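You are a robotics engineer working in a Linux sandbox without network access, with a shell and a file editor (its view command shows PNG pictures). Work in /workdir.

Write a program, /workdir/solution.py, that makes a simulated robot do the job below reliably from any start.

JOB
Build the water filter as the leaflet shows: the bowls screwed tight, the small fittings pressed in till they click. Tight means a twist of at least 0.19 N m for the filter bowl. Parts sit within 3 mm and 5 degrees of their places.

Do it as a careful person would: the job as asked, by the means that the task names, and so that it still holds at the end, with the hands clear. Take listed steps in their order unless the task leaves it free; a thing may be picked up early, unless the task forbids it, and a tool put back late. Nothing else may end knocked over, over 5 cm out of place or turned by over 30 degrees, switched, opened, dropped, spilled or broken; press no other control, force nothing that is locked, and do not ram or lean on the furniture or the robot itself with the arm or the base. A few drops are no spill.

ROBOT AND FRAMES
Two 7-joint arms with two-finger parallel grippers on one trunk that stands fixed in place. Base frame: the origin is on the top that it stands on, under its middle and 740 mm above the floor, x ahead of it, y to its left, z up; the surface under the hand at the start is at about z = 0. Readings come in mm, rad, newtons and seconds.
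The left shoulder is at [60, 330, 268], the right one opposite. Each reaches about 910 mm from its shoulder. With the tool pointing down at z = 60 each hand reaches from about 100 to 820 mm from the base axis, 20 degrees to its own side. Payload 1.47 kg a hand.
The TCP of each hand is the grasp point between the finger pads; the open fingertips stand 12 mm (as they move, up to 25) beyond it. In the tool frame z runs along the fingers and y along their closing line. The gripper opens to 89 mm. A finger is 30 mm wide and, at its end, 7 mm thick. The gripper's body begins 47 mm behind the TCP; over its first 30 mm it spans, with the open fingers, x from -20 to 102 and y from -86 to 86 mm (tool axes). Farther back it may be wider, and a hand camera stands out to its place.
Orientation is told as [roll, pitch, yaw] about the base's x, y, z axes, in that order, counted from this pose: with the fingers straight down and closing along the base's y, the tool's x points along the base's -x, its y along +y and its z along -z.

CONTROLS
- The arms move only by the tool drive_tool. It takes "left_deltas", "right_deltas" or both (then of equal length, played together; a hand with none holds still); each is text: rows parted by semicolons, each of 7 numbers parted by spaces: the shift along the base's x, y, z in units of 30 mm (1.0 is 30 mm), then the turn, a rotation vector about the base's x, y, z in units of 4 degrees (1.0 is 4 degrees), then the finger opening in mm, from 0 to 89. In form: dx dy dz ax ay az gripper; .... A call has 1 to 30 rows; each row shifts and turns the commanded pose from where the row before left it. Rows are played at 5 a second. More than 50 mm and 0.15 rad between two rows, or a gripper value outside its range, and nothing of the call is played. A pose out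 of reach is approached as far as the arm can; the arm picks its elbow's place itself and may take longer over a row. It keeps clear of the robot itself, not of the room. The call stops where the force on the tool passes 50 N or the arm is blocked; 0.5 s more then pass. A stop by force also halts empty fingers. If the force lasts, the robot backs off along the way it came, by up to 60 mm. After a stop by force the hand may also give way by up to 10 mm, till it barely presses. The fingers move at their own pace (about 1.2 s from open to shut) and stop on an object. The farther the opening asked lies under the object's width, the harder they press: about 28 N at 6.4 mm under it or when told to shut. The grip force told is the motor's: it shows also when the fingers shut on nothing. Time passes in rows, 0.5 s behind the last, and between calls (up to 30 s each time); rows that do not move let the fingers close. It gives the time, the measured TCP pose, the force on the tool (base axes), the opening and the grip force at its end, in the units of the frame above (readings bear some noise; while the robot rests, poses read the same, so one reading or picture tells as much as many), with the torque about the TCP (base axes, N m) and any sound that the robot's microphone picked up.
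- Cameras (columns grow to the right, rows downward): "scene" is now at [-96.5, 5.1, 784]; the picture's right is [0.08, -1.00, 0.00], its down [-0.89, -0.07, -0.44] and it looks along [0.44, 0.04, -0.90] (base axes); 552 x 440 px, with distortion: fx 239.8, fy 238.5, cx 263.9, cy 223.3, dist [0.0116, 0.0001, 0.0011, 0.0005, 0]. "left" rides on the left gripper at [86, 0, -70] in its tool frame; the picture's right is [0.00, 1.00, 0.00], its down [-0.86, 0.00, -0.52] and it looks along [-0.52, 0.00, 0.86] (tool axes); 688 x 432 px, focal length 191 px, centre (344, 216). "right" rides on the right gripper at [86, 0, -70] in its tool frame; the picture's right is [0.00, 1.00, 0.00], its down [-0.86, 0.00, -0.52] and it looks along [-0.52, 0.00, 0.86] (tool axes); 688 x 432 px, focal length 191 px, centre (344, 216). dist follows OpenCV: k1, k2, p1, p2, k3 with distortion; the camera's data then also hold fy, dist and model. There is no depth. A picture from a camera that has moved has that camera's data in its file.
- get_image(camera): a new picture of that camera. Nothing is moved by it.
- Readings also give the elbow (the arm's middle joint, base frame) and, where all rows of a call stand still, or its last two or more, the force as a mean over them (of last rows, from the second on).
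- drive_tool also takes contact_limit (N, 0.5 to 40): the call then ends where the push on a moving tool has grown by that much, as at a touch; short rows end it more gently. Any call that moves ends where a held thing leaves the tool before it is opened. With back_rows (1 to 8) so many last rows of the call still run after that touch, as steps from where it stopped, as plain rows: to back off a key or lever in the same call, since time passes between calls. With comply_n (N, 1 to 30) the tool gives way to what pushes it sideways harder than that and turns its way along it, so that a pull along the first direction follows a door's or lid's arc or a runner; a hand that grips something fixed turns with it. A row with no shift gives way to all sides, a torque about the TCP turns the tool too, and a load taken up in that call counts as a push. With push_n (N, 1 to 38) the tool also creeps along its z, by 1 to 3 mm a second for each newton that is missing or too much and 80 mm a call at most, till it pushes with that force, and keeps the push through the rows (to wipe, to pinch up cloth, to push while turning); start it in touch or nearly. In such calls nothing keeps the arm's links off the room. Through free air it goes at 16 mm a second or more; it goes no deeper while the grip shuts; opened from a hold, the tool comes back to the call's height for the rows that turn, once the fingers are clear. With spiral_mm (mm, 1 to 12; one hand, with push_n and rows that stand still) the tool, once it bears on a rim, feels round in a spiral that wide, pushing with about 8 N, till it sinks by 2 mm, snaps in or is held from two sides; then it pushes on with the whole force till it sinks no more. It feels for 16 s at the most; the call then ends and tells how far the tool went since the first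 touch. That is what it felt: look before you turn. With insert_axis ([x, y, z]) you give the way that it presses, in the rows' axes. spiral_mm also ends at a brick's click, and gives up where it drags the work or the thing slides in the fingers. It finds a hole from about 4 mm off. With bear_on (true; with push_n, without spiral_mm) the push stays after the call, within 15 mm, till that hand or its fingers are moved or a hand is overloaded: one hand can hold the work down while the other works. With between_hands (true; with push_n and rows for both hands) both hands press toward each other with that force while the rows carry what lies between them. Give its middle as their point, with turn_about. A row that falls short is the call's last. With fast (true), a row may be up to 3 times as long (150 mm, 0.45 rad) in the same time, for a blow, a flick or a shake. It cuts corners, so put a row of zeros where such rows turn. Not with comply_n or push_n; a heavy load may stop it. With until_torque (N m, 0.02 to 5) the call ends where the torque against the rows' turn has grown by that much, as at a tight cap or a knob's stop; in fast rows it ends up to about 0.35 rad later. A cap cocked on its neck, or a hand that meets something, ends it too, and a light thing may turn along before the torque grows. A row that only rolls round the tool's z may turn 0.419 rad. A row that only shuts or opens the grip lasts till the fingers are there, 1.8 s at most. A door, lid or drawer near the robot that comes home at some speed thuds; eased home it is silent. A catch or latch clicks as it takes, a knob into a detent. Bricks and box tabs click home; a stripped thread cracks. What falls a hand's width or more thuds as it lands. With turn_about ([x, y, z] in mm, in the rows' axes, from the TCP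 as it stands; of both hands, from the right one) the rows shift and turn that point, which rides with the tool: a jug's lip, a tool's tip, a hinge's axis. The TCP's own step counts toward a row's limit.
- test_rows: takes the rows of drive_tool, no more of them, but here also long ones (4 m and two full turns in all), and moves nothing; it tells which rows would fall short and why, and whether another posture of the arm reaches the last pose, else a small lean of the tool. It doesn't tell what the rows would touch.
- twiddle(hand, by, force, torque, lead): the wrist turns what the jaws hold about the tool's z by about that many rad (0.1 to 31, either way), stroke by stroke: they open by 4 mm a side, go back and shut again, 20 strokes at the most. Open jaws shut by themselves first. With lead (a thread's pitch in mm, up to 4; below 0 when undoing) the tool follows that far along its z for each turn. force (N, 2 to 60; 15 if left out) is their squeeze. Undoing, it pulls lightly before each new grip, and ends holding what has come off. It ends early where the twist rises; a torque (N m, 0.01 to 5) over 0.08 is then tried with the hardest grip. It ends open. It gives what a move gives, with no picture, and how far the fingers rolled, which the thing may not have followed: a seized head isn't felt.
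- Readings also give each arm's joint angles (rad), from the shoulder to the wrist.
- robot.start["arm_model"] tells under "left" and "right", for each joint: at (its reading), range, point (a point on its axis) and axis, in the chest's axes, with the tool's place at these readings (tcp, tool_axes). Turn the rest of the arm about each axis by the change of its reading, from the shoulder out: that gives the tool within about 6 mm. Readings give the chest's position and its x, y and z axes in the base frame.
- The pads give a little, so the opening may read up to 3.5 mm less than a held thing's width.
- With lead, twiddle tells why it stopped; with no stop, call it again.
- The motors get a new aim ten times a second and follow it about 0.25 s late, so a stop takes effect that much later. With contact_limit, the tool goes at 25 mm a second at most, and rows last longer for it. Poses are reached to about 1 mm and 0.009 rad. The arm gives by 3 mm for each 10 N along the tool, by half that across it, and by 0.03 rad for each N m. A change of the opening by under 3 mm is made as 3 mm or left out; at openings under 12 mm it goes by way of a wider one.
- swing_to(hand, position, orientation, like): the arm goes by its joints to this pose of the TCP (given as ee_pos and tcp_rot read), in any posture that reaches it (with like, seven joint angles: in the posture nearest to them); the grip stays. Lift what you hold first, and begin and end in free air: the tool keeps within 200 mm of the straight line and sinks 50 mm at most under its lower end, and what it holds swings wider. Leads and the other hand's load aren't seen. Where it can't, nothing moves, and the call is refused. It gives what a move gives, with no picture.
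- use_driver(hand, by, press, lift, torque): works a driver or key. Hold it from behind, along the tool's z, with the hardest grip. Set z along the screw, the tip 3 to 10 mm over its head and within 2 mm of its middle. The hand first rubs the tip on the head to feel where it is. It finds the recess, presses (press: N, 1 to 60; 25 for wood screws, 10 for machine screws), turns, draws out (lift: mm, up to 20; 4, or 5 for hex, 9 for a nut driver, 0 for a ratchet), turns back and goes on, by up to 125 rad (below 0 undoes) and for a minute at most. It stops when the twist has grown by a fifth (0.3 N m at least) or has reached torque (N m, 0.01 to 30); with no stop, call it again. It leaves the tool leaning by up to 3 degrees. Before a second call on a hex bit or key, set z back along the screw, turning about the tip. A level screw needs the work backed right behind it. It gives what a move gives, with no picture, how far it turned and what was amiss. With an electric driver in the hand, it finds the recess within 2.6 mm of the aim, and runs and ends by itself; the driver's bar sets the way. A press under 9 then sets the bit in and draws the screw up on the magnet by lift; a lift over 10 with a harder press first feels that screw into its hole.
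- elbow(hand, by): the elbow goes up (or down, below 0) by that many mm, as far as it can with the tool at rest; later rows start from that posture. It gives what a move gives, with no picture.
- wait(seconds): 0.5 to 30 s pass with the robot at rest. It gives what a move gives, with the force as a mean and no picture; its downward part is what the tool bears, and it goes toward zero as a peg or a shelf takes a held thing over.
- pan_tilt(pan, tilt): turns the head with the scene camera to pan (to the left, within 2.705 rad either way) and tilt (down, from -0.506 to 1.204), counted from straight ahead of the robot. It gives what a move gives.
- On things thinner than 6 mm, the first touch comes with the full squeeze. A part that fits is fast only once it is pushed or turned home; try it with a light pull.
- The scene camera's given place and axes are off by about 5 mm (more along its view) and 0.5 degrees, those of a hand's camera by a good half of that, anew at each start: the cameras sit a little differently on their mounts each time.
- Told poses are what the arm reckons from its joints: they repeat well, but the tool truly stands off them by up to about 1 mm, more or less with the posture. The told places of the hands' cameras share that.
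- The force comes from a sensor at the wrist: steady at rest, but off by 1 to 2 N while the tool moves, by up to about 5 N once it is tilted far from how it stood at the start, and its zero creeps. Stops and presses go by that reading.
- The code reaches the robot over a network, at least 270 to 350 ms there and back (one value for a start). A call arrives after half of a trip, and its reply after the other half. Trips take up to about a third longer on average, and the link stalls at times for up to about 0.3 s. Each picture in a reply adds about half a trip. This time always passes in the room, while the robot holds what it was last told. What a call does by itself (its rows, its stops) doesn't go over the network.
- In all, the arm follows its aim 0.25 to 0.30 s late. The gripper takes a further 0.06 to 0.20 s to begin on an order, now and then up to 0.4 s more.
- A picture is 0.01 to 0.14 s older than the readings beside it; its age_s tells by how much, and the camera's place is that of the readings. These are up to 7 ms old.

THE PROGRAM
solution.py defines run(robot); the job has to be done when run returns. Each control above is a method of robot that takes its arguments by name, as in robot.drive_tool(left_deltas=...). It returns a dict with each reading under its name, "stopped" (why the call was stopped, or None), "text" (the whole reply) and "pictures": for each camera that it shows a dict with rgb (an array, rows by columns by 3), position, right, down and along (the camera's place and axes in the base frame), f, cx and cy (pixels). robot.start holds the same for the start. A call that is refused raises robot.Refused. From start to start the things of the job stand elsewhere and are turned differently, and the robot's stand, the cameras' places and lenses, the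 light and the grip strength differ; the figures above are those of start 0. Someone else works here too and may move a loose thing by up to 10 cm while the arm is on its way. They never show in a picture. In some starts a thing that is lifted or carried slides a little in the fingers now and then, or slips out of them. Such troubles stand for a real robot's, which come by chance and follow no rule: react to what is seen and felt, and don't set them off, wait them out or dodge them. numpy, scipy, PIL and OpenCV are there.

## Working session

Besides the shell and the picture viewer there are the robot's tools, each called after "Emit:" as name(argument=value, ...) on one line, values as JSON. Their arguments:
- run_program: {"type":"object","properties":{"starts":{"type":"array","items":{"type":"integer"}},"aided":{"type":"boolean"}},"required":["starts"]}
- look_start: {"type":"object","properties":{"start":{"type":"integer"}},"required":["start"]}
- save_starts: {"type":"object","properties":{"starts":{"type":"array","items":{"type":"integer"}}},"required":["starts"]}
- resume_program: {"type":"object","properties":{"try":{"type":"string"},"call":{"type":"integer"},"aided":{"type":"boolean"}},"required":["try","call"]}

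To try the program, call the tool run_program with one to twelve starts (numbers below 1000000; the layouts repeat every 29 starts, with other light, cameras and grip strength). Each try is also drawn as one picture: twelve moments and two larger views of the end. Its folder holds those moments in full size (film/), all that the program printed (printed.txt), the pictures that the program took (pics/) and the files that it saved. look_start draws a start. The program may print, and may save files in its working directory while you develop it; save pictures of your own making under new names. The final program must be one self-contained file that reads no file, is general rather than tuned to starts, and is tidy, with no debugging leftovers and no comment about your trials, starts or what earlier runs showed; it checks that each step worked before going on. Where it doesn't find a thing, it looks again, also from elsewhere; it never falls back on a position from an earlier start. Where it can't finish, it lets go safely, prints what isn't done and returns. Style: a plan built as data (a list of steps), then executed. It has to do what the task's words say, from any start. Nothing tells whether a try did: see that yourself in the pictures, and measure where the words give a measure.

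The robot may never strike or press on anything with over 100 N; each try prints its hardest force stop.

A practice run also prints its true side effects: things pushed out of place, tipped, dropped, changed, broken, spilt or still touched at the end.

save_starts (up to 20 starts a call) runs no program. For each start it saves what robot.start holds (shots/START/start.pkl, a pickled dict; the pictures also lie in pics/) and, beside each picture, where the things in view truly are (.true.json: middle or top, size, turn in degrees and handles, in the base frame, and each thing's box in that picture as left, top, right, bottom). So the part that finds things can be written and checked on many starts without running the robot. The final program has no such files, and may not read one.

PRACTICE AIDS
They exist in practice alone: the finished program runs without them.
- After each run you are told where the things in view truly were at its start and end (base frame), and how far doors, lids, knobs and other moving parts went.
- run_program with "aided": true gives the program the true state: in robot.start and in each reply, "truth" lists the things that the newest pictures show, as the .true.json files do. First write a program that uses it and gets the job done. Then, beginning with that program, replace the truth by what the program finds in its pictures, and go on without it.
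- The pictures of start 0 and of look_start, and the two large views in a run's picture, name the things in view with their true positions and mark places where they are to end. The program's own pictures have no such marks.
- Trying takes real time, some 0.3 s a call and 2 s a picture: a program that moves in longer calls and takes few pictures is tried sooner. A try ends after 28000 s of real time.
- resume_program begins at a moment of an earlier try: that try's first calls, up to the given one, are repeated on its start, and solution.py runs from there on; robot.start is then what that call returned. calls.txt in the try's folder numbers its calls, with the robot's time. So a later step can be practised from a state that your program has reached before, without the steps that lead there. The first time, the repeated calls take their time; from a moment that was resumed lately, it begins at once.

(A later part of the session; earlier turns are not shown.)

```bash
cd /workdir; cat src/a_geom.py src/b_robot.py
```

```text
"""Assembles the water filter of the leaflet with two arms and their hand cameras.

Lengths are in mm and angles in rad. A pose is a 4x4 matrix in the robot's base frame. A part's own frame has its
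origin at its foot and z along the axis on which it is mounted.
"""
import time
from collections import namedtuple
from dataclasses import dataclass, field

import cv2
import numpy as np
from scipy.spatial.transform import Rotation

cv2.setNumThreads(1)

HANDS = ("left", "right")
X, Y, Z = np.eye(3)
DEG = np.pi / 180
GREY, BEIGE, STEEL, WHITE, BLACK, BLUE, RED, GREEN, ORANGE, CHROME, GLASS = range(11)
UNKNOWN = -1


class Trouble(Exception):
    """An action did not work out; the step looks again and starts over."""


# ---------------------------------------------------------------------------------------------------- geometry

def unit(v):
    v = np.asarray(v, float)
    return v / np.maximum(np.linalg.norm(v, axis=-1, keepdims=True), 1e-12)


def cross(a, b):
    return a[..., [1, 2, 0]] * b[..., [2, 0, 1]] - a[..., [2, 0, 1]] * b[..., [1, 2, 0]]


def rot(vector):
    return Rotation.from_rotvec(vector).as_matrix()


def rotvec(matrix):
    return Rotation.from_matrix(matrix).as_rotvec()


def pose(place=(0, 0, 0), turn=np.eye(3)):
    place, turn = np.asarray(place, float), np.asarray(turn, float)
    out = np.zeros(np.broadcast_shapes(place.shape[:-1], turn.shape[:-2]) + (4, 4))
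    out[..., :3, :3], out[..., :3, 3], out[..., 3, 3] = turn, place, 1
    return out


def inverse(frame):
    back = np.swapaxes(frame[..., :3, :3], -1, -2)
    return pose(-(back @ frame[..., :3, 3:])[..., 0], back)


def apply(frame, points):
    """Points (n, 3) of a frame, or of each of many frames, in the parent's axes."""
    return np.asarray(points, float) @ np.swapaxes(frame[..., :3, :3], -1, -2) + frame[..., None, :3, 3]


def shifted(frame, by):
    out = frame.copy()
    out[..., :3, 3] += by
    return out


def turned(frame, vector, about):
    """The frame turned by a rotation vector about a point."""
    turn = rot(vector)
    return pose(about + turn @ (frame[:3, 3] - about), turn @ frame[:3, :3])


def angle_between(a, b):
    return float(np.arccos(np.clip(unit(a) @ unit(b), -1, 1)))


def axes_along(z, x=X):
    """A rotation whose third column is z and whose first is as near to x as can be."""
    z = unit(z)
    if abs(z @ unit(x)) > 0.999:
        x = Y if abs(z[1]) < 0.9 else X
    y = unit(cross(z, np.asarray(x, float)))
    return np.column_stack([cross(y, z), y, z])


def line_of_poses(start, end, step=25.0, turn_step=0.11, turn=None):
    """Evenly spaced poses after start up to end; turn may give the long way round."""
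    turn = rotvec(end[:3, :3] @ start[:3, :3].T) if turn is None else turn
    way = end[:3, 3] - start[:3, 3]
    count = max(1, int(np.ceil(max(np.linalg.norm(way) / step, np.linalg.norm(turn) / turn_step))))
    share = np.arange(1, count + 1)[:, None] / count
    return pose(start[:3, 3] + share * way, rot(share * turn) @ start[:3, :3])


class Solids:
    """A set of cylinders and boxes, each with a frame at its middle, half sizes, a bore radius and a colour."""

    def __init__(self, frames=(), halves=(), round_=(), bores=(), colours=()):
        self.frames = np.reshape(frames, (-1, 4, 4)).astype(float)
        self.halves = np.reshape(halves, (-1, 3)).astype(float)
        self.round = np.asarray(round_, bool)
        self.bores = np.asarray(bores, float)
        self.colours = np.asarray(colours, int)

    def _fields(self):
        return self.frames, self.halves, self.round, self.bores, self.colours

    def __len__(self):
        return len(self.frames)

    def __add__(self, other):
        return Solids(*(np.concatenate(pair) for pair in zip(self._fields(), other._fields())))

    def __getitem__(self, which):
        return Solids(*(values[which] for values in self._fields()))

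    def at(self, frame):
        return Solids(frame @ self.frames, *self._fields()[1:])

    def grown(self, by):
        return Solids(self.frames, np.maximum(self.halves + by, 0.1), *self._fields()[2:])

    def _local(self, points):
        turns = self.frames[:, :3, :3]
        flat = points @ turns.transpose(1, 0, 2).reshape(3, -1).astype(points.dtype)
        return flat.reshape(len(points), -1, 3) - np.einsum("kij,ki->kj", turns, self.frames[:, :3, 3]).astype(points.dtype)

    def distances(self, points):
        """Signed distance (n, k) of each point from each solid, bores left aside."""
        local = np.abs(self._local(np.asarray(points, np.float32)))
        x, y, z = local[..., 0], local[..., 1], local[..., 2]
        half = self.halves.astype(np.float32)
        a = np.where(self.round, np.sqrt(x * x + y * y), x) - half[:, 0]
        b = np.where(self.round, np.float32(-1e4), y - half[:, 1])
        c = z - half[:, 2]
        inside = np.minimum(np.maximum(np.maximum(a, b), c), 0)
        return np.sqrt(np.maximum(a, 0) ** 2 + np.maximum(b, 0) ** 2 + np.maximum(c, 0) ** 2) + inside

    def clearance(self, balls, radii, enough=60.0):
        """Least gap, capped at enough, between the solids and each group of balls (..., n, 3)."""
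        groups = balls.reshape(-1, *balls.shape[-2:])
        out = np.full(len(groups), enough)
        if len(self):
            middles = groups.mean(1)
            spans = (np.linalg.norm(groups - middles[:, None], axis=2) + radii).max(1)
            close = self.distances(middles) < spans[:, None] + enough
            batch = max(1, 4000 // groups.shape[1])
            for first in range(0, len(groups), batch):
                some = slice(first, first + batch)
                near = close[some].any(0)
                if near.any():
                    gaps = self[near].distances(groups[some].reshape(-1, 3)).min(1).reshape(-1, groups.shape[1])
                    out[some] = np.minimum((gaps - radii).min(1), enough)
        return out.reshape(balls.shape[:-2])

    def cast(self, origin, rays):
        """Where each ray first enters a solid, in lengths of the ray, and that solid's number (inf and -1 for none)."""
        heading, offsets = unit(rays.mean(0)), self.frames[:, :3, 3] - origin
        ranges, sizes = np.linalg.norm(offsets, axis=1) + 1e-9, np.linalg.norm(self.halves, axis=1)
        cone = np.arccos(min((unit(rays) @ heading).min(), 1)) + np.arcsin(np.minimum(sizes / ranges, 1))
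        numbers = np.flatnonzero((ranges < sizes) | (np.arccos(np.clip(offsets @ heading / ranges, -1, 1)) < cone))
        if not len(numbers):
            return np.full(len(rays), np.inf), np.full(len(rays), -1)
        near = self[numbers]
        o = near._local(origin[None])
        d = near._local(origin + rays) - o
        d[np.abs(d) < 1e-9] = 1e-9
        middle, half = -o / d, near.halves / np.abs(d)
        enter, leave = (np.moveaxis(bound, 2, 0) for bound in (middle - half, middle + half))
        enter, leave = np.maximum(np.maximum(*enter[:2]), enter[2]), np.minimum(np.minimum(*leave[:2]), leave[2])
        a = d[..., 0] ** 2 + d[..., 1] ** 2
        b = (o[..., 0] * d[..., 0] + o[..., 1] * d[..., 1]) / a
        c = o[..., 0] ** 2 + o[..., 1] ** 2
        root = np.sqrt(np.maximum(b * b - (c - near.halves[:, 0] ** 2) / a, 0))
        enter = np.where(near.round, np.maximum(enter, -b - root), enter)
        leave = np.where(near.round, np.minimum(leave, -b + root), leave)
        root = np.sqrt(np.maximum(b * b - (c - near.bores ** 2) / a, 0))
        enter = np.where((near.bores > 0) & (np.abs(enter + b) < root), root - b, enter)
        enter = np.where((enter < leave) & (enter > 0), enter, np.inf)
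        depth = enter.min(1)
        return depth, np.where(np.isfinite(depth), numbers[enter.argmin(1)], -1)

    def outline(self, eye, spacing):
        """Points along the edges and the flanks as seen from the eye, and their directions."""
        points, ways = [], []
        for frame, half, is_round, bore in zip(self.frames, self.halves + 0.03, self.round, self.bores):
            own, lines = [], []
            if is_round:
                for radius in (half[0], bore - 0.03)[:1 + (bore > 0)]:
                    around = np.linspace(0, 2 * np.pi, max(8, int(2 * np.pi * radius / spacing)), endpoint=False)
                    ring = np.column_stack([np.cos(around), np.sin(around), 0 * around])
                    own += [(radius * ring + z * Z, ring[:, [1, 0, 2]] * (-1, 1, 0)) for z in (-half[2], half[2])]
                x, y, _ = (eye - frame[:3, 3]) @ frame[:3, :3]
                if np.hypot(x, y) > half[0]:
                    flanks = np.arctan2(y, x) + np.array([-1, 1]) * np.arccos(half[0] / np.hypot(x, y))
                    lines = [(half[0] * np.array([np.cos(a), np.sin(a), 0]), 2) for a in flanks]
            else:
                lines = [(half * np.roll((0, a, b), k), k) for k in range(3) for a in (-1, 1) for b in (-1, 1)]
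            for middle, k in lines:
                count = min(int(2 * half[k] / spacing + 0.5), 50)
                way = np.tile(np.eye(3)[k], (count, 1))
                own.append((middle + way * half[k] * ((2 * np.arange(count)[:, None] + 1) / max(count, 1) - 1), way))
            points.append(apply(frame, np.concatenate([pair[0] for pair in own])))
            ways.append(np.concatenate([pair[1] for pair in own]) @ frame[:3, :3].T)
        return np.concatenate(points), np.concatenate(ways)

    def skin(self, spacing):
        """Points about spacing apart over the surfaces."""
        points = []
        for frame, half, is_round in zip(self.frames, self.halves, self.round):
            ticks = [np.linspace(-h, h, int(np.ceil(2 * h / spacing)) + 1) for h in half]
            if is_round:
                around = np.linspace(0, 2 * np.pi, max(8, int(2 * np.pi * half[0] / spacing)), endpoint=False)
                own = [(half[0] * np.cos(a), half[0] * np.sin(a), z) for a in around for z in ticks[2]]
                own += [(0, 0, -half[2]), (0, 0, half[2])]
            else:
                grid = np.stack(np.meshgrid(*ticks), -1).reshape(-1, 3)
                own = grid[(np.abs(grid) > half - 1e-6).any(1)]
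            points.append(apply(frame, own))
        return np.concatenate(points)


def rod(start, end, radius, colour=UNKNOWN, bore=0.0):
    start, end = np.asarray(start, float), np.asarray(end, float)
    half = (radius, radius, np.linalg.norm(end - start) / 2)
    return Solids(pose((start + end) / 2, axes_along(end - start)), half, [True], [bore], [colour])


def post(low, high, radius, colour=UNKNOWN, bore=0.0, at=(0, 0)):
    return rod((*at, low), (*at, high), radius, colour, bore)


def block(xs, ys, zs, colour=UNKNOWN):
    spans = np.array([xs, ys, zs], float)
    return Solids(pose(spans.mean(1)), np.abs(spans[:, 1] - spans[:, 0]) / 2, [False], [0], [colour])


def slab(half_x, half_y, zs, corner, colour):
    """A block with rounded corners."""
    x, y = half_x - corner, half_y - corner
    return joined([block((-half_x, half_x), (-y, y), zs, colour), block((-x, x), (-half_y, half_y), zs, colour)]
                  + [post(*zs, corner, colour, at=(a * x, b * y)) for a in (-1, 1) for b in (-1, 1)])


def joined(pieces):
    return sum(pieces, Solids())


# ---------------------------------------------------------------------------------------------------- the robot's build

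TOOL_DOWN = np.diag([-1.0, 1.0, -1.0])
OPEN = 89.0
CAMERA_MOUNT = pose((86, 0, -70), np.column_stack([Y, (-0.85592, 0, -0.51712), (-0.51712, 0, 0.85592)]))
MAST = post(0, 45, 52) + block((-75, 65), (-30, 30), (45, 160)) + rod((0, 0, 150), (-110, 0, 800), 38)

# Balls (link, x, y, z, radius) that cover the right arm standing straight up; the left one is its mirror image.
ARM_BALLS = np.array([
    (0, 0, 0, 265, 56), (1, 0, 70, 268, 58), (1, 0, 80, 320, 55), (1, 0, 65, 375, 55), (1, 0, 20, 410, 55),
    (1, 0, 0, 460, 52), (2, 10, 0, 510, 54), (2, 52, 15, 561, 54), (3, 52, -65, 561, 52), (3, 20, -70, 610, 52),
    (3, -15, -55, 655, 52), (3, -25, -10, 690, 50), (3, -25, 0, 735, 46), (4, -25, 0, 780, 46), (4, -25, -25, 820, 48),
    (4, -25, -52, 860, 46), (4, -25, -55, 903, 46), (5, -25, 0, 903, 48), (5, -63, 0, 903, 48), (5, -101, 0, 895, 46),
    (5, -65, 0, 935, 44), (5, -101, 0, 940, 45), (5, -101, 0, 980, 43)], float)
UPPER_ARM, FOREARM, WRIST = ARM_BALLS[:, 0] <= 2, ARM_BALLS[:, 0] >= 4, ARM_BALLS[:, 0] >= 5
# Balls (x, y, z, radius) that cover a gripper at any opening, in the tool frame.
HAND_BALLS = np.array([(0, 0, 0, 32), (0, 48, -5, 27), (0, -48, -5, 27), (0, 62, -45, 28), (0, -62, -45, 28), (0, 26, -78, 40),
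                       (0, -26, -78, 40), (0, 0, -130, 50), (88, 0, -80, 27), (55, 0, -106, 18), (-42, 0, -105, 34)], float)


def tool_turn(roll=0.0, pitch=0.0, yaw=0.0):
    return Rotation.from_euler("xyz", [roll, pitch, yaw]).as_matrix() @ TOOL_DOWN


def fingertip(gap):
    """How far the fingertips stand beyond the TCP at this opening."""
    return np.sqrt(55.0 ** 2 - (gap / 2 - 9) ** 2) - 29.9


def pads(gap):
    """The ends of the fingers in the tool frame."""
    tip, half = fingertip(gap), gap / 2
    return joined(block((-15, 15), (side * half, side * (half + 7.5)), (tip - 38, tip), BLACK)
                  + block((-11, 11), (side * (half + 7), side * (half + 13)), (tip - 40, tip - 9), BLACK) for side in (-1, 1))


def finger_links(gap):
    tip, half = fingertip(gap), gap / 2
    crank = np.arcsin((half - 9) / 55) + 0.41
    pieces = []
    for side in (-1, 1):
        root, bend = (0, side * (half + 11), tip - 44), (0, side * (half + 22), tip - 56)
        knee = (0, side * (35 + 50 * np.sin(crank)), -91 + 50 * np.cos(crank))
        pieces += [rod(np.add(root, 17 * X), np.subtract(root, 17 * X), 8, BLACK), rod(root, (0, side * 20, -76), 9, BLACK),
                   rod(root, bend, 8, BLACK), rod(bend, knee, 8, BLACK), rod(knee, (0, side * 35, -91), 8, BLACK)]
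    return joined(pieces)


def fingers(gap):
    return pads(gap) + finger_links(gap)


# The open fingertips as the hand's camera sees them; they tell where the camera truly sits.
OPEN_TIPS = joined(block((-13.27, 13.27), (side * 44.21, side * 46.21), (-25, 10.83), BLACK)
                   + block((-14.44, 14.44), (side * 46.21, side * 52.65), (-26, 12.25), BLACK)
                   + block((-14.44, 14.44), (side * 50.21, side * 53.56), (-26, 0), BLACK) for side in (-1, 1))
PALM = joined([block((-20, 20), (-50, 50), (-80, -47)), block((-29, 29), (-51, 51), (-115, -70)), post(-160, -105, 43),
               block((-57, -28), (-19, 19), (-135, -79)), rod((82, 0, -88), (34, 0, -120), 8),
               block((-14, 14), (-16, 16), (-26, 0)).at(pose((85, 0, -69), CAMERA_MOUNT[:3, :3] @ rot(Z * np.pi / 2)))])
PALM_SKIN = PALM.skin(14.0)


class Arm:
    """Kinematics of one arm, for many postures (n, 7) at once."""

    def __init__(self, model, chest):
        self.zero = np.array(model["at"])
        self.low, self.high = np.array(model["range"]).T
        self.points = apply(chest, model["point"])
        self.axes = unit(np.array(model["axis"]) @ chest[:3, :3].T)
        self.tool = chest @ pose(model["tcp"], np.array(model["tool_axes"]).T)
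        self.foot = self.points[0] * (1, 1, 0)
        self.column = post(0, 250, 54, at=self.foot[:2]) + post(0, 45, 66, at=self.foot[:2])
        self.skews = np.array([cross(axis, np.eye(3)).T for axis in self.axes])
        self.ball_links = ARM_BALLS[:, 0].astype(int)
        back = inverse(self.links(np.zeros((1, 7)))[0])[self.ball_links]
        upright = ARM_BALLS[:, 1:4] * (1, np.sign(self.axes[0, 2]), 1) + self.foot
        self.ball_places = apply(back, upright[:, None])[:, 0]

    def links(self, joints):
        """How each link is displaced (n, 7, 4, 4) from the model's posture."""
        by = (joints - self.zero)[..., None, None]
        turns = np.eye(3) + np.sin(by) * self.skews + (1 - np.cos(by)) * (self.skews @ self.skews)
        frames = pose(self.points - (turns @ self.points[..., None])[..., 0], turns)
        for k in range(1, 7):
            frames[:, k] = frames[:, k - 1] @ frames[:, k]
        return frames

    def tools(self, joints):
        return self.links(joints)[:, 6] @ self.tool

    def balls(self, joints):
        frames = self.links(joints)[:, self.ball_links]
        return (frames[..., :3, :3] @ self.ball_places[..., None])[..., 0] + frames[..., :3, 3]

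    def solids(self, joints):
        """The arm and its gripper in one posture, roughly."""
        middles = np.vstack([self.balls(joints[None])[0], apply(self.tools(joints[None])[0], HAND_BALLS[:, :3])])
        radii = np.r_[ARM_BALLS[:, 4], HAND_BALLS[:, 3]]
        return Solids(pose(middles), radii[:, None] * (1, 1, 0.85), radii > 0, 0 * radii, 0 * radii + UNKNOWN)

    def clearance(self, joints, obstacles, with_hand=False):
        """For each posture, how far the arm, and the gripper if asked, keep from the obstacles and from each other."""
        balls, hand = self.balls(joints), apply(self.tools(joints), HAND_BALLS[:, :3])
        gaps = obstacles.clearance(balls[:, ~UPPER_ARM], ARM_BALLS[~UPPER_ARM, 4])
        if with_hand:
            gaps = np.minimum(gaps, obstacles.clearance(hand, HAND_BALLS[:, 3]))
        outer, radii = np.concatenate([balls[:, WRIST], hand], 1), np.r_[ARM_BALLS[WRIST, 4], HAND_BALLS[:, 3]]
        apart = np.linalg.norm(outer[:, :, None] - balls[:, None, UPPER_ARM], axis=3) - radii[:, None] - ARM_BALLS[UPPER_ARM, 4]
        return np.minimum(gaps, apart.min((1, 2)))

    def _correction(self, joints, targets):
        """The least change of the joints that takes the tool to the targets, and how far off it is in mm."""
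        frames = self.links(joints)
        tool = frames[:, 6] @ self.tool
        axes = (frames[..., :3, :3] @ self.axes[..., None])[..., 0]
        points = (frames[..., :3, :3] @ self.points[..., None])[..., 0] + frames[..., :3, 3]
        rates = np.concatenate([cross(axes, tool[:, None, :3, 3] - points) / 300, axes], 2)
        left = targets[..., :3, :3] @ np.swapaxes(tool[:, :3, :3], 1, 2)
        sine = (left[:, [2, 0, 1], [1, 2, 0]] - left[:, [1, 2, 0], [2, 0, 1]]) / 2
        angle = np.arctan2(np.linalg.norm(sine, axis=1), (np.trace(left, axis1=1, axis2=2) - 1) / 2)
        error = np.concatenate([(targets[..., :3, 3] - tool[:, :3, 3]) / 300, unit(sine) * angle[:, None]], 1)
        gram = np.swapaxes(rates, 1, 2) @ rates + 1e-4 * np.eye(6)
        return (rates @ np.linalg.solve(gram, error[..., None]))[..., 0], 300 * np.linalg.norm(error, axis=1)

    def room(self, joints):
        """The least distance of any joint from its stops."""
        return np.minimum(joints - self.low, self.high - joints).min(-1)

    def postures(self, target):
        """Postures, with the elbow swung to various sides, that put the tool at the target."""
        reach = target[:3, 3] - 200 * target[:3, 2] - self.foot
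        bearing = np.arctan2(reach[1], reach[0]) * self.axes[0, 2]
        seeds = [(0, 0, 0)] + [(s * a, -s * b, -s * c) for s in (-1, 1) for a, b, c in
                               ((0.5, 0.4, 0.2), (1.0, 0.7, 0.5), (1.5, 1.0, 0.8), (0.3, 0.9, -0.8), (0, 0, 1.6))]
        joints = np.array([(bearing + a, -0.5, b, 2.1, c, 1.3, 0) for a, b, c in seeds])
        for _ in range(30):
            tool = self.tools(joints)
            seen = target[:3, 0] @ tool[:, :3, :2]
            joints[:, 6] += np.arctan2(seen[:, 1], seen[:, 0]) * np.sign(self.axes[6] @ self.tool[:3, 2])
            change, error = self._correction(joints, target)
            joints += change * np.minimum(1, 0.4 / np.maximum(np.abs(change).max(1, keepdims=True), 1e-9))
            joints[:, :6] = np.clip(joints[:, :6], self.low[:6] + 0.15, self.high[:6] - 0.15)
            if error.max() < 0.5:
                break
        joints[:, 6] = (joints[:, 6] + np.pi) % (2 * np.pi) - np.pi
        return joints[(error < 1) & (self.room(joints) > 0.08)]

    def follow(self, joints, path):
        """The postures (n, m, 7) that the arm passes along m poses, and whether it can follow from each start."""
        passed, fine = [], np.ones(len(joints), bool)
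        for target in path:
            before = joints
            for _ in range(2):
                change, error = self._correction(joints, target)
                joints = joints + np.clip(change, -0.5, 0.5)
            room = self.room(joints)
            fine &= (error < 12) & (np.abs(joints - before).max(1) < 0.45)
            fine &= (room > 0.06) | (room >= self.room(before) - 1e-3)
            passed.append(joints)
            if not fine.any():
                break
        return np.stack(passed, 1), fine

    def strain(self, joints):
        """How awkward postures are: near their stops, or with the elbow swung far over."""
        cramped = np.maximum(0.5 - self.room(joints), 0) * 4
        return cramped + 0.25 * np.abs(joints[..., 2]) + 0.15 * np.abs(joints[..., 4]) + np.maximum(-joints[..., 1] - 1.2, 0)


def arms_of(readings):
    chest = pose(readings["chest position"], np.array(readings["chest axes"]).T)
    return {hand: Arm(readings["arm_model"][hand], chest) for hand in HANDS}
```

```bash
cd /workdir; cat src/c_parts.py src/d_vision.py
```

```text
# ---------------------------------------------------------------------------------------------------- the things

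UPRIGHT, UPSIDE_DOWN = np.eye(3), rot(np.pi * X)
ON_SIDE, ON_OTHER_SIDE = rot(np.pi / 2 * X), rot(-np.pi / 2 * X)


def cartridge_shape(colour):
    return post(0, 72, 17.3, colour, bore=7.5)


def spout_shape():
    bend = [(26 * (np.cos(a) - 1), 0, 103 + 26 * np.sin(a)) for a in np.linspace(0, np.pi, 7)]
    course = [(0, 0, 32), *bend, (-52, 0, 90)]
    return joined([post(0, 14, 4.8, CHROME), post(14, 30, 10, CHROME)] + [rod(a, b, 5, CHROME) for a, b in zip(course, course[1:])])


BOWL_SHAPE = post(80, 98, 28.3, BLUE) + post(0, 14, 28.5, BLUE, bore=25.5) + post(14, 80, 27, GLASS, bore=25.5)
STOPPER_SHAPE = post(14, 30, 9.5, RED) + post(30, 32, 7.5, RED) + post(0, 14, 4.8, RED)
ELBOW_SHAPE = joined([post(14, 38, 7.7, BLUE), post(38, 40, 6, BLUE), rod((0, 0, 31), (-23, 0, 31), 7.8, BLUE),
                      rod((-23, 0, 31), (-28, 0, 31), 6.8, WHITE), post(0, 14, 4.8, WHITE)])
KNOB_SHAPE = post(0, 19, 13, GREEN) + post(19, 22, 11, GREEN)

SEATS = {WHITE: (0, 88), BLACK: (0, 3), ORANGE: (0, -82)}
RED_SOCKET, BLUE_SOCKET, SPOUT_SOCKET, KNOB_SHAFT = (-22, 142), (22, 142), (22, -140), (-22, -140)
BASE_FEATURES = joined(
    [post(32, 32.3, 14.7, RED, at=RED_SOCKET), post(32, 32.3, 14.7, BLUE, at=BLUE_SOCKET),
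     post(32, 35, 10.5, at=KNOB_SHAFT), post(35, 50, 3, at=KNOB_SHAFT)]
    + [post(32, 48, 10.2, WHITE, at=place) for place in (RED_SOCKET, BLUE_SOCKET, SPOUT_SOCKET)]
    + [post(32, 44, 22.5, WHITE, at=place) + post(44, 44.4, 21.2, colour, at=place) + post(44, 61, 7.1, WHITE, at=place)
       for colour, place in SEATS.items()])
BASE_SHAPE = BASE_FEATURES + slab(47.9, 164.9, (0, 31.7), 17, STEEL)
BASE_MARKS = BASE_FEATURES[np.isin(BASE_FEATURES.colours, (RED, BLUE, BLACK, ORANGE))]

HOLDERS = ((-60, 286), (60, 275), (95, -85))
HOLDER_POSTS = joined(post(8, 24, 10, BEIGE, at=place) for place in HOLDERS)
BOARD_SHAPE = slab(129.8, 329.5, (0, 8), 16, BEIGE) + HOLDER_POSTS
LEAFLET_SHAPE = block((0, 1), (-210, 210), (0, 297), WHITE).at(pose(turn=rot(0.47 * Y)))
LEAFLET_FOOT = block((0, 16), (-210, 210), (0, 1), WHITE)
TABLE = block((-300, 900), (-900, 900), (-100, 0), GREY)


def yawed(turn, count, span=2 * np.pi):
    """A turn swung about the vertical to evenly spaced headings."""
    return rot((np.arange(count) - count // 2)[:, None] * span / count * Z) @ turn


@dataclass(eq=False)
class Kind:
    """A sort of part: its shape, and the ways in which it can rest on a flat top."""
    shape: Solids
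    rests: np.ndarray
    fits_holder: bool = False

    def __post_init__(self):
        self.skin = self.shape.skin(5.0)
        self.middle = (self.skin.max(0) + self.skin.min(0)) / 2
        self.round = np.abs(self.shape.frames[:, :2, 3]).max() < 1

    def lowest(self, turn):
        """How far the lowest point lies above the origin when the part is turned so."""
        frames, halves = self.shape.frames, self.shape.halves
        upright = np.abs(frames[:, :3, 2] @ turn[2])
        return (frames[:, :3, 3] @ turn[2] - halves[:, 2] * upright - halves[:, 0] * np.sqrt(np.maximum(1 - upright ** 2, 0))).min()


ROLLED, FLAT = yawed(ON_SIDE, 24), np.concatenate([yawed(ON_SIDE, 24), yawed(ON_OTHER_SIDE, 24)])
CARTRIDGES = {colour: Kind(cartridge_shape(colour), np.concatenate([[UPRIGHT], ROLLED[:12]])) for colour in SEATS}
BOWL = Kind(BOWL_SHAPE, np.concatenate([[UPRIGHT, UPSIDE_DOWN], yawed(ON_SIDE, 36)]))
STOPPER = Kind(STOPPER_SHAPE, np.concatenate([[UPSIDE_DOWN], ROLLED]), fits_holder=True)
ELBOW = Kind(ELBOW_SHAPE, FLAT, fits_holder=True)
KNOB = Kind(KNOB_SHAPE, np.concatenate([[UPRIGHT, UPSIDE_DOWN], ROLLED[::2]]))
SPOUT = Kind(spout_shape(), np.concatenate([yawed(ON_SIDE, 48), yawed(ON_OTHER_SIDE, 48)]), fits_holder=True)
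# ---------------------------------------------------------------------------------------------------- pictures

# For each plain colour, the mean and the spread of log brightness, red over green and green over blue, against the table.
SHADES = np.array([
    ((-0.05, 0.00, 0.00), (0.22, 0.018, 0.025)), ((0.00, 0.08, 0.17), (0.28, 0.022, 0.040)),
    ((0.12, -0.025, -0.035), (0.20, 0.015, 0.020)), ((0.38, 0.005, 0.005), (0.18, 0.018, 0.025)),
    ((-0.95, 0.01, -0.02), (0.35, 0.030, 0.040)), ((-0.30, -0.24, -0.26), (0.35, 0.120, 0.080)),
    ((-0.45, 0.52, 0.00), (0.30, 0.110, 0.070)), ((-0.50, -0.36, 0.26), (0.30, 0.120, 0.070)),
    ((-0.20, 0.28, 0.42), (0.35, 0.050, 0.100))], np.float32)
Fit = namedtuple("Fit", "pose match seen")
Edges = namedtuple("Edges", "points normals pixels found")


def likeness(rgb):
    """How likely pixels, scaled so that the table is 1, show each plain colour; the colour is the first axis."""
    r, g, b = np.moveaxis(rgb + np.float32(0.06), -1, 0)
    features = np.log((r + g + b) / 3.18), (r - g) / (r + g), (g - b) / (g + b)
    odds = np.empty((len(SHADES), *r.shape), np.float32)
    for colour, (means, spreads) in enumerate(SHADES):
        off = 1 + sum(((feature - mean) / spread) ** 2 for feature, mean, spread in zip(features, means, spreads)) / 7
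        odds[colour] = 1 / (off * off) ** 2 / off / spreads.prod()
    return odds / odds.sum(0)


def firmness(shifts, turns, axes=np.eye(3)):
    """How firmly a guessed pose is held, from its likely errors along and about the axes."""
    both = np.kron(np.eye(2), axes)
    return both @ np.diag(1 / np.r_[np.broadcast_to(shifts, 3), np.broadcast_to(turns, 3)] ** 2) @ both.T


class View:
    """A hand camera's picture, with the robot's own parts that may show in it."""

    def __init__(self, picture, frame, robot):
        self.rgb, self.f, self.centre = picture["rgb"], picture["f"], np.array([picture["cx"], picture["cy"]]) - 0.5
        self.frame, self.robot = frame, robot
        self.size = np.array(self.rgb.shape[1::-1])
        sample = cv2.blur(self.rgb[:self.size[1] * 2 // 3], (5, 5))[::4, ::4].reshape(-1, 3).astype(np.float32) + 1
        sample = sample[sample.mean(1) > 0.6 * np.median(sample)]
        tint = np.abs(np.log(sample[:, 0] / sample[:, 2]) - 0.1) + np.abs(np.log(sample[:, 0] / sample[:, 1]) - 0.04)
        self.table = np.median(sample[tint <= max(np.quantile(tint, 0.25), 0.2)], 0)
        self._maps = None

    eye = property(lambda self: self.frame[:3, 3])

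    def project(self, points):
        local = (points - self.eye) @ self.frame[:3, :3]
        return self.centre + self.f * local[..., :2] / np.maximum(local[..., 2:], 1), local[..., 2]

    def rays(self, pixels):
        return (pixels - self.centre) / self.f @ self.frame[:3, :2].T + self.frame[:3, 2]

    def shows(self, points, margin=3):
        pixels, depth = self.project(points)
        return (depth > 15) & (pixels > margin).all(-1) & (pixels < self.size - 1 - margin).all(-1)

    def sample(self, pixels):
        x, y = np.moveaxis(pixels.astype(np.float32), -1, 0)
        return cv2.remap(self.rgb, x, y, cv2.INTER_LINEAR, borderMode=cv2.BORDER_REPLICATE) / self.table

    def map_of(self, colour):
        """The likeness of every pixel to a colour; chrome shows as a crowd of edges."""
        if self._maps is None:
            smooth = cv2.GaussianBlur(self.rgb / self.table, (0, 0), 0.8)
            shade = np.log(smooth + np.float32(0.1))
            busy = sum(np.abs(cv2.Sobel(shade, -1, *order)) for order in ((1, 0), (0, 1))).mean(2)
            busy = np.clip(cv2.GaussianBlur(busy, (0, 0), 2) * 1.6 - 0.25, 0, 1)
            self._maps = (255 * np.concatenate([likeness(smooth), busy[None]])).astype(np.uint8)
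        return self._maps[colour] / np.float32(255)

    def cover(self, solids, margin=2):
        """Which pixels the solids cover."""
        mask = np.zeros(self.size[::-1], np.uint8)
        for k in range(len(solids)):
            pixels, depth = self.project(solids[k:k + 1].skin(max(solids.halves[k].max() / 4, solids.halves[k].min() / 2)))
            if (depth > 5).sum() > 2:
                cv2.fillConvexPoly(mask, cv2.convexHull(np.clip(pixels[depth > 5], -9000, 9000).round().astype(np.int32)), 1)
        return cv2.dilate(mask, np.ones((2 * margin + 1,) * 2, np.uint8)) > 0

    def edges(self, own, scene, reach):
        """Follows the visible outline of the solids and finds the picture's edge within reach pixels of each point."""
        distance = max(np.linalg.norm(own.frames[:, :3, 3] - self.eye, axis=1).min(), 60)
        points, ways = own.outline(self.eye, 2.5 * distance / self.f)
        inside = self.shows(points, 4)
        if inside.sum() < 5:
            return None
        points, ways = points[inside], ways[inside]
        pixels, depth = self.project(points)
        normals = unit(self.project(points + 0.1 * ways)[0] - pixels)[:, ::-1] * (-1, 1)
        all_ = own + scene[scene.colours != GLASS] + self.robot
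        hits, numbers = all_.cast(self.eye, self.rays(np.concatenate([pixels - 1.2 * normals, pixels + 1.2 * normals, pixels])))
        numbers = numbers.reshape(3, -1)[:2]
        colours = np.where(numbers < 0, UNKNOWN, all_.colours[numbers])
        is_own = (numbers >= 0) & (numbers < len(own)) & (colours != UNKNOWN)
        keep = (hits[-len(depth):] > depth - 1.5) & (colours[0] != colours[1]) & is_own.any(0)
        if keep.sum() < 5:
            return None
        points, pixels, normals, colours = points[keep], pixels[keep], normals[keep], colours[:, keep]
        offsets, found = self._search(pixels, normals, colours, reach)
        return Edges(points, normals, pixels + offsets[:, None] * normals, found)

    def _search(self, pixels, normals, colours, reach):
        """Where along each normal the first colour gives way to the second, and whether it does."""
        steps, lines = np.arange(-reach - 2.5, reach + 3), np.arange(len(pixels))
        rgb = self.sample(pixels[:, None] + steps[:, None] * normals[:, None])
        like = np.concatenate([likeness(rgb), np.zeros((2, *rgb.shape[:2]), np.float32)])
        lead = like[colours[0], lines] - like[colours[1], lines]
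        count = 2 * reach + 1
        contrast = sum(weight * lead[:, k:k + count] for k, weight in enumerate((0.25, 0.4, 0.35, -0.35, -0.4, -0.25)))
        shade = np.log(rgb + 0.1)
        change = sum(weight * shade[:, k + 1:k + 1 + count] for k, weight in enumerate((0.5, 0.5, -0.5, -0.5)))
        steepness = np.linalg.norm(change, axis=2)
        shiny = (colours == CHROME).any(0)[:, None]
        response = np.where(shiny, 1.2, 0.5 * np.clip(contrast / 0.2, 0, 1)) * steepness / (steepness + 0.3) + np.minimum(contrast, 1) * ~shiny
        best = (response - 0.2 * (np.arange(-reach, reach + 1) / reach) ** 2).argmax(1)
        slopes = (rgb[:, :-1] - rgb[:, 1:])[lines[:, None], best[:, None] + np.arange(5)]
        slopes = np.maximum(np.einsum("nkc,nc->nk", slopes, unit(change[lines, best])), 0)
        slopes = np.maximum(slopes - 0.2 * slopes.max(1, keepdims=True), 0) + 1e-6
        return best - reach + slopes @ np.arange(-2, 3) / slopes.sum(1), response[lines, best] > 0.35

    def misfit(self, edges, points):
        """How many pixels the found edges lie from the points, and how that changes as the points move."""
        pixels, depth = self.project(points)
        slant = ((pixels - self.centre) * edges.normals).sum(1) / self.f
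        rates = np.column_stack([edges.normals, -slant]) @ self.frame[:3, :3].T * (self.f / np.maximum(depth, 1))[:, None]
        return ((edges.pixels - pixels) * edges.normals).sum(1), rates


def fit(shape, guess, views, scene, firm, reaches=(8, 4, 2), pivot=None):
    """Moves a shape from a guessed pose till its outline lies on the edges in the views."""
    shape = shape[shape.colours != GLASS]
    pivot = shape.frames[:, :3, 3].mean(0) if pivot is None else pivot
    place, traced = guess, []
    for reach in reaches:
        traced = [(view, view.edges(shape.at(place), scene, reach)) for view in views]
        traced = [(view, edges, apply(inverse(place), edges.points)) for view, edges in traced if edges]
        for scale in (0.6 * reach, 0.35 * reach, 0.25 * reach):
            middle = apply(place, [pivot])[0]
            away = np.r_[middle - apply(guess, [pivot])[0], rotvec(place[:3, :3] @ guess[:3, :3].T)]
            gram, pull = firm.copy(), -firm @ away
            for view, edges, local in traced:
                points = apply(place, local)
                errors, rates = view.misfit(edges, points)
                rates = np.hstack([rates, cross(points - middle, rates)])
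                weights = edges.found / (1 + (errors / scale) ** 2) * min(1, 30 / len(errors)) / max(scale, 0.7) ** 2
                gram, pull = gram + rates.T * weights @ rates, pull + rates.T @ (weights * errors)
            step = np.linalg.solve(gram, pull)
            place = shifted(turned(place, step[3:], middle), step[:3])
    hits = [edges.found & (np.abs(view.misfit(edges, apply(place, local))[0]) < 1.2) for view, edges, local in traced]
    seen = sum(map(len, hits))
    return Fit(place, sum(map(np.sum, hits)) / (seen + 3), seen)


def calibrate(views):
    """The camera's true place on the tool, from views of the open fingers given in the tool frame."""
    tips = fit(OPEN_TIPS, np.eye(4), views, Solids(), firmness(3.0, 0.003), (9, 5, 2, 2), CAMERA_MOUNT[:3, 3])
    return inverse(tips.pose) @ CAMERA_MOUNT if tips.match > 0.5 else CAMERA_MOUNT


def best_views(views, point, count=4):
    """The nearest views in which the robot does not hide the point."""
    views = [view for view in views if view.shows(point, 8) and view.robot.cast(view.eye, (point - view.eye)[None])[0][0] > 1]
    return sorted(views, key=lambda view: np.linalg.norm(view.eye - point))[:count]


class Evidence:
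    """How much each cell of the space over the table looks like a colour, over several views."""

    CORNER, CELL, COUNT = np.array([-60.0, -720.0, 0.0]), np.array([3.0, 3.0, 4.0]), np.array([260, 480, 48])

    def __init__(self, views):
        self.views, self.open = views, []
        for view in views:
            grid = np.stack(np.meshgrid(*map(np.arange, view.size)), -1)
            self.open.append((view.rays(grid)[..., 2] < -0.2) & ~view.cover(view.robot, 3))

    def explain(self, solids):
        """Leaves aside the pixels of things that are known."""
        self.open = [mask & ~view.cover(solids) for view, mask in zip(self.views, self.open)]

    def grid(self, colour, levels):
        """The evidence (x, y, level), from 0 to 255."""
        out = np.zeros(self.COUNT, np.uint8)
        pairs = [np.dstack([view.map_of(colour) * mask * 255, mask * 255]).astype(np.uint8) for view, mask in zip(self.views, self.open)]
        for level in levels:
            total = np.zeros((*self.COUNT[:2], 2), np.uint16)
            for view, pair in zip(self.views, pairs):
                lens = np.array([[view.f, 0, view.centre[0]], [0, view.f, view.centre[1]], [0, 0, 1]]) @ view.frame[:3, :3].T
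                plane = np.column_stack([self.CELL * Y, self.CELL * X, self.CORNER + level * self.CELL * Z - view.eye])
                total += cv2.warpPerspective(pair, lens @ plane, self.COUNT[1::-1].tolist(), flags=cv2.INTER_LINEAR | cv2.WARP_INVERSE_MAP)
            out[..., level] = total[..., 0] * np.float32(255) / (total[..., 1] + np.float32(90))
        return out

    def guesses(self, shape, turns, lifts, floors, extra=(), count=5):
        """The poses in which a shape agrees best with the evidence.

        It is tried in each turn, its origin that lift over the floor (x, y), all over the table, and in the extra poses.
        """
        anchor, groups = shape.frames[0, :3, 3], []
        for colour in set(shape.colours) - {GLASS, UNKNOWN}:
            own = shape[shape.colours == colour]
            spacing = np.sqrt((own.halves[:, 0] * own.halves[:, 1:].sum(1)).sum() / 5)
            outer = own.grown(8).skin(1.5 * spacing)
            groups.append((colour, own.grown(-2).skin(spacing), outer[own.distances(outer).min(1) > 6]))
        heights = [(np.vstack(group[1:]) @ turn[2] + lift)[:, None] + np.unique(floors) for turn, lift in zip(turns, lifts) for group in groups]
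        top = max([height.max() for height in heights] + [apply(frame, groups[0][2])[:, 2].max() for frame in extra])
        grids = {group[0]: self.grid(group[0], range(min(int(top / self.CELL[2]) + 2, self.COUNT[2]))) for group in groups}
        strides = np.array([self.COUNT[1] * self.COUNT[2], self.COUNT[2], 1])

        def scores(cells, turn):
            total = 0
            for colour, inner, outer in groups:
                for points, weight in ((inner, 1), (outer, -0.6)):
                    steps = np.round((points - anchor) @ turn.T / self.CELL).astype(int)
                    steps[:, 2] = np.clip(steps[:, 2], -cells[:, 2].min(), self.COUNT[2] - 1 - cells[:, 2].max())
                    total = total + weight * grids[colour].take((cells @ strides)[:, None] + steps @ strides, mode="clip").mean(1)
            return total / len(groups) / 255

        found, peak = [], grids[shape.colours[0]].max(2)
        x, y = np.nonzero(peak > min(0.35 * 255, 0.6 * peak.max()))
        for turn, lift in zip(turns, lifts):
            rise = floors[x, y] + lift + turn[2] @ anchor
            cells = np.column_stack([x, y, np.clip(np.round(rise / self.CELL[2]), 0, self.COUNT[2] - 1)]).astype(int)
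            level = grids[shape.colours[0]][tuple(cells.T)]
            for floor in np.unique(rise):
                some = cells[(rise == floor) & (level >= 0.4 * level.max())]
                for first in range(0, len(some), 4000):
                    values = scores(some[first:first + 4000], turn)
                    for k in np.argsort(-values)[:40:4]:
                        place = np.r_[self.CORNER[:2] + some[first + k, :2] * self.CELL[:2], floor]
                        found.append((values[k], pose(place - turn @ anchor, turn)))
        for frame in extra:
            cell = np.round((apply(frame, [anchor]) - self.CORNER) / self.CELL).astype(int)
            found.append((scores(np.clip(cell, 0, self.COUNT - 1), frame[:3, :3])[0], frame))
        ends, picked = np.vstack([shape.frames[:, :3, 3], np.zeros(3)]), []
        apart = 0.3 * np.ptp(shape.skin(20), axis=0).max()
        for value, frame in sorted(found, key=lambda pair: -pair[0]):
            if len(picked) == count or value < 0.05:
                break
            if all(np.linalg.norm(apply(frame, ends) - apply(other, ends), axis=1).max() > apart for other in picked):
                picked.append(frame)
        return picked
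```

```bash
cd /workdir; cat src/e_motion.py src/f_bench.py
```

```text
# ---------------------------------------------------------------------------------------------------- moving

class Body:
    """The robot: passes orders on and keeps the newest readings."""

    def __init__(self, robot):
        self.robot, self.readings = robot, dict(robot.start)
        self.hands = [Hand(self, name, arm) for name, arm in arms_of(robot.start).items()]
        self.frame = MAST + joined(hand.arm.column for hand in self.hands)

    def call(self, control, **arguments):
        try:
            reply = getattr(self.robot, control)(**arguments)
        except self.robot.Refused as refusal:
            raise Trouble(f"{control} was refused: {refusal}") from None
        self.readings.update(reply)
        return reply

    def other(self, hand):
        return self.hands[hand is self.hands[0]]


class Hand:
    """One arm with its gripper and its camera."""

    def __init__(self, body, name, arm):
        self.body, self.name, self.arm = body, name, arm
        self.side = np.sign(arm.foot[1])
        self.aim, self.opening = self.tool, OPEN
        self.mount_error = np.eye(4)

    def _reading(self, key):
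        return np.asarray(self.body.readings[f"{self.name}_{key}"], float)

    tool = property(lambda self: pose(self._reading("ee_pos"), tool_turn(*self._reading("tcp_rot"))))
    joints = property(lambda self: self._reading("joint angles"))
    gap = property(lambda self: float(self._reading("finger_gap")))
    force = property(lambda self: self._reading("ft_force"))
    moment = property(lambda self: self._reading("moment"))

    def surroundings(self):
        """The rest of the robot."""
        other = self.body.other(self)
        return self.body.frame + other.arm.solids(other.joints)

    def drive(self, path, opening=None, **options):
        """Plays poses as rows; gives the last reply, with the sounds of all calls in its text."""
        self.opening = self.opening if opening is None else float(np.clip(opening, 0, OPEN))
        text = ""
        for first in range(0, len(path), 30):
            rows = []
            for target in path[first:first + 30]:
                shift, turn = target[:3, 3] - self.aim[:3, 3], rotvec(target[:3, :3] @ self.aim[:3, :3].T)
                rows.append(" ".join(f"{value:.4f}" for value in (*shift / 30, *turn / (4 * DEG), self.opening)))
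                self.aim = target
            try:
                reply = self.body.call("drive_tool", **{f"{self.name}_deltas": ";".join(rows)}, **options)
            except Trouble:
                self.aim = self.tool
                raise
            text += reply["text"]
            if reply["stopped"] or "out of reach" in reply["text"] or "push_n" in options:
                self.aim = self.tool
                break
        return {**reply, "text": text}

    def swing(self, goal, obstacles):
        """Takes the empty hand to a posture by its joints, round the obstacles."""
        corners = self.route(goal, obstacles)
        if corners is None:
            raise Trouble(f"no free way for the {self.name} arm")
        for start, end in zip(corners, corners[1:]):
            count = int(np.ceil(max(np.abs(end - start)[:6].max() / 0.9, 0.1)))
            for joints in np.linspace(start, end, count + 1)[1:]:
                target = self.arm.tools(joints[None])[0]
                angles = Rotation.from_matrix(target[:3, :3] @ TOOL_DOWN).as_euler("xyz")
                reply = self.body.call("swing_to", hand=self.name, position=target[:3, 3].tolist(),
                                       orientation=angles.tolist(), like=joints.tolist())
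                self.aim = self.tool
                if reply["stopped"]:
                    raise Trouble(f"the swing was stopped: {reply['stopped']}")
                self.aim = target

    def route(self, goal, obstacles):
        """Postures from the present one to the goal between which the joints can turn evenly, or None."""
        ends = np.array([self.joints, goal])
        needed = min(22.0, self.arm.clearance(ends, obstacles, True).min() - 3)
        scatter = np.random.default_rng(0).normal(size=(150, 7)) * np.linspace(0.15, 0.8, 150)[:, None] * (1, 1, 1, 1, 1, 1, 0.5)
        stops = ends.mean(0) + scatter
        stops = stops[(self.arm.room(stops) > 0.15) & (self.arm.clearance(stops, obstacles, True) > 30)]
        for corners in [ends] + [np.array([ends[0], stop, goal]) for stop in stops]:
            legs = [np.linspace(a, b, int(np.abs(b - a).max() / 0.06) + 2) for a, b in zip(corners, corners[1:])]
            if all(self.arm.clearance(leg, obstacles, True).min() >= needed for leg in legs):
                return corners
        return None

    def go_to(self, targets, obstacles):
        """Swings to the handiest of some poses."""
        choices = np.concatenate([self.arm.postures(target) for target in targets])
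        if len(choices):
            choices = choices[self.arm.clearance(choices, obstacles, True) > 20]
        effort = self.arm.strain(choices) + 0.15 * np.abs(choices - self.joints).sum(1)
        for goal in choices[np.argsort(effort)[:6]]:
            if self.route(goal, obstacles) is not None:
                return self.swing(goal, obstacles)
        raise Trouble(f"the {self.name} hand cannot get there")
# ---------------------------------------------------------------------------------------------------- what is known

ON_THE_TABLE = firmness((30, 30, 2), (0.003, 0.003, 0.2))


@dataclass(eq=False)
class Part:
    name: str
    kind: Kind
    pose: np.ndarray = None
    seat: np.ndarray = None


class Bench:
    """Where the board, the base, the leaflet and the parts are, as last seen."""

    def __init__(self, parts):
        self.parts = parts
        self.board = self.base = self.leaflet = None

    def solids(self, without=()):
        fixed = [(TABLE, np.eye(4)), (BOARD_SHAPE, self.board), (BASE_SHAPE, self.base), (LEAFLET_SHAPE, self.leaflet)]
        things = fixed + [(part.kind.shape, part.pose) for part in self.parts]
        return joined(shape.at(place) for shape, place in things if place is not None and not any(place is gone for gone in without))

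    def floor(self, places):
        """The height of the flat top under places (..., 2)."""
        height = np.zeros(places.shape[:-1])
        for frame, half, top in ((self.board, (130, 330), 8), (self.base, (48, 165), 40)):
            if frame is not None:
                height[(np.abs((places - frame[:2, 3]) @ frame[:2, :2]) < half).all(-1)] = top
        return height

    def floors(self):
        cells = np.stack(np.meshgrid(*map(np.arange, Evidence.COUNT[:2]), indexing="ij"), -1)
        return self.floor(Evidence.CORNER[:2] + cells * Evidence.CELL[:2])

    def holders(self, kind):
        """The poses in which a part of this kind would stand in the board's holders."""
        turns = [UPRIGHT] if kind.round else yawed(UPRIGHT, 24)
        return [self.board @ pose((*place, 10), turn) for place in HOLDERS for turn in turns if kind.fits_holder]

    def find_fixtures(self, evidence):
        """Finds the base, the board and the leaflet."""
        self.board = self.base = self.leaflet = None
        views, floors = evidence.views, self.floors()
        guesses = evidence.guesses(BASE_MARKS, yawed(UPRIGHT, 144), np.full(144, 8), floors, count=2)
        self.base = self._best(BASE_SHAPE, guesses, views, 0.5)
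        if self.base is None:
            return
        beige = cv2.morphologyEx((evidence.grid(BEIGE, [2])[..., 2] > 110).astype(np.uint8), cv2.MORPH_OPEN, np.ones((5, 5)))
        patches = [Evidence.CORNER[:2] + line[:, 0, ::-1] * Evidence.CELL[:2] for line in cv2.findContours(beige, cv2.RETR_EXTERNAL, 2)[0]]
        patches = [patch for patch in patches if np.linalg.norm(patch - self.base[:2, 3], axis=1).min() < 180]
        if patches:
            middle, _, angle = cv2.minAreaRect(np.concatenate(patches).astype(np.float32))
            turn = min(yawed(rot(angle * DEG * Z), 4), key=lambda turn: angle_between(turn[:, 0], self.base[:3, 0]))
            self.board = self._best(BOARD_SHAPE, [pose((*middle, 0), turn)], views, 0.4)
        evidence.explain(BASE_FEATURES.at(self.base))
        guesses = evidence.guesses(LEAFLET_FOOT, yawed(UPRIGHT, 41, 1.4), np.zeros(41), floors, count=2)
        self.leaflet = self._best(LEAFLET_SHAPE, guesses, views, 0.3)
        if self.leaflet is not None:
            evidence.explain(LEAFLET_SHAPE.at(self.leaflet))

    def _best(self, shape, guesses, views, needed):
        fits = [fit(shape, guess, views, self.solids(), ON_THE_TABLE, (10, 5, 3, 2), np.zeros(3)) for guess in guesses]
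        self.last = fits
        best = max(fits, key=lambda one: one.match, default=None)
        return best.pose if best and best.match > needed else None

    def find(self, part, evidence):
        """Looks for a part all over the table; says whether it was found."""
        kind, part.pose = part.kind, None
        lifts = [-kind.lowest(turn) for turn in kind.rests]
        guesses = evidence.guesses(kind.shape, kind.rests, lifts, self.floors(), self.holders(kind))
        fits = [self.settle(part, guess, evidence.views) for guess in guesses]
        self.last = fits
        best = max(fits, key=lambda one: one.match, default=None)
        if best and best.match > 0.45:
            part.pose = best.pose
            evidence.explain(kind.shape[kind.shape.colours != GLASS].at(part.pose))
        return part.pose is not None

    def settle(self, part, guess, views, reaches=(6, 4, 2)):
        """Fits a part that is at rest near the guess."""
        kind, scene = part.kind, self.solids([part.pose])
        views = best_views(views, apply(guess, [kind.middle])[0])
        return fit(kind.shape, guess, views, scene, firmness((15, 15, 5), (0.15, 0.15, 0.4)), reaches, kind.middle)
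```

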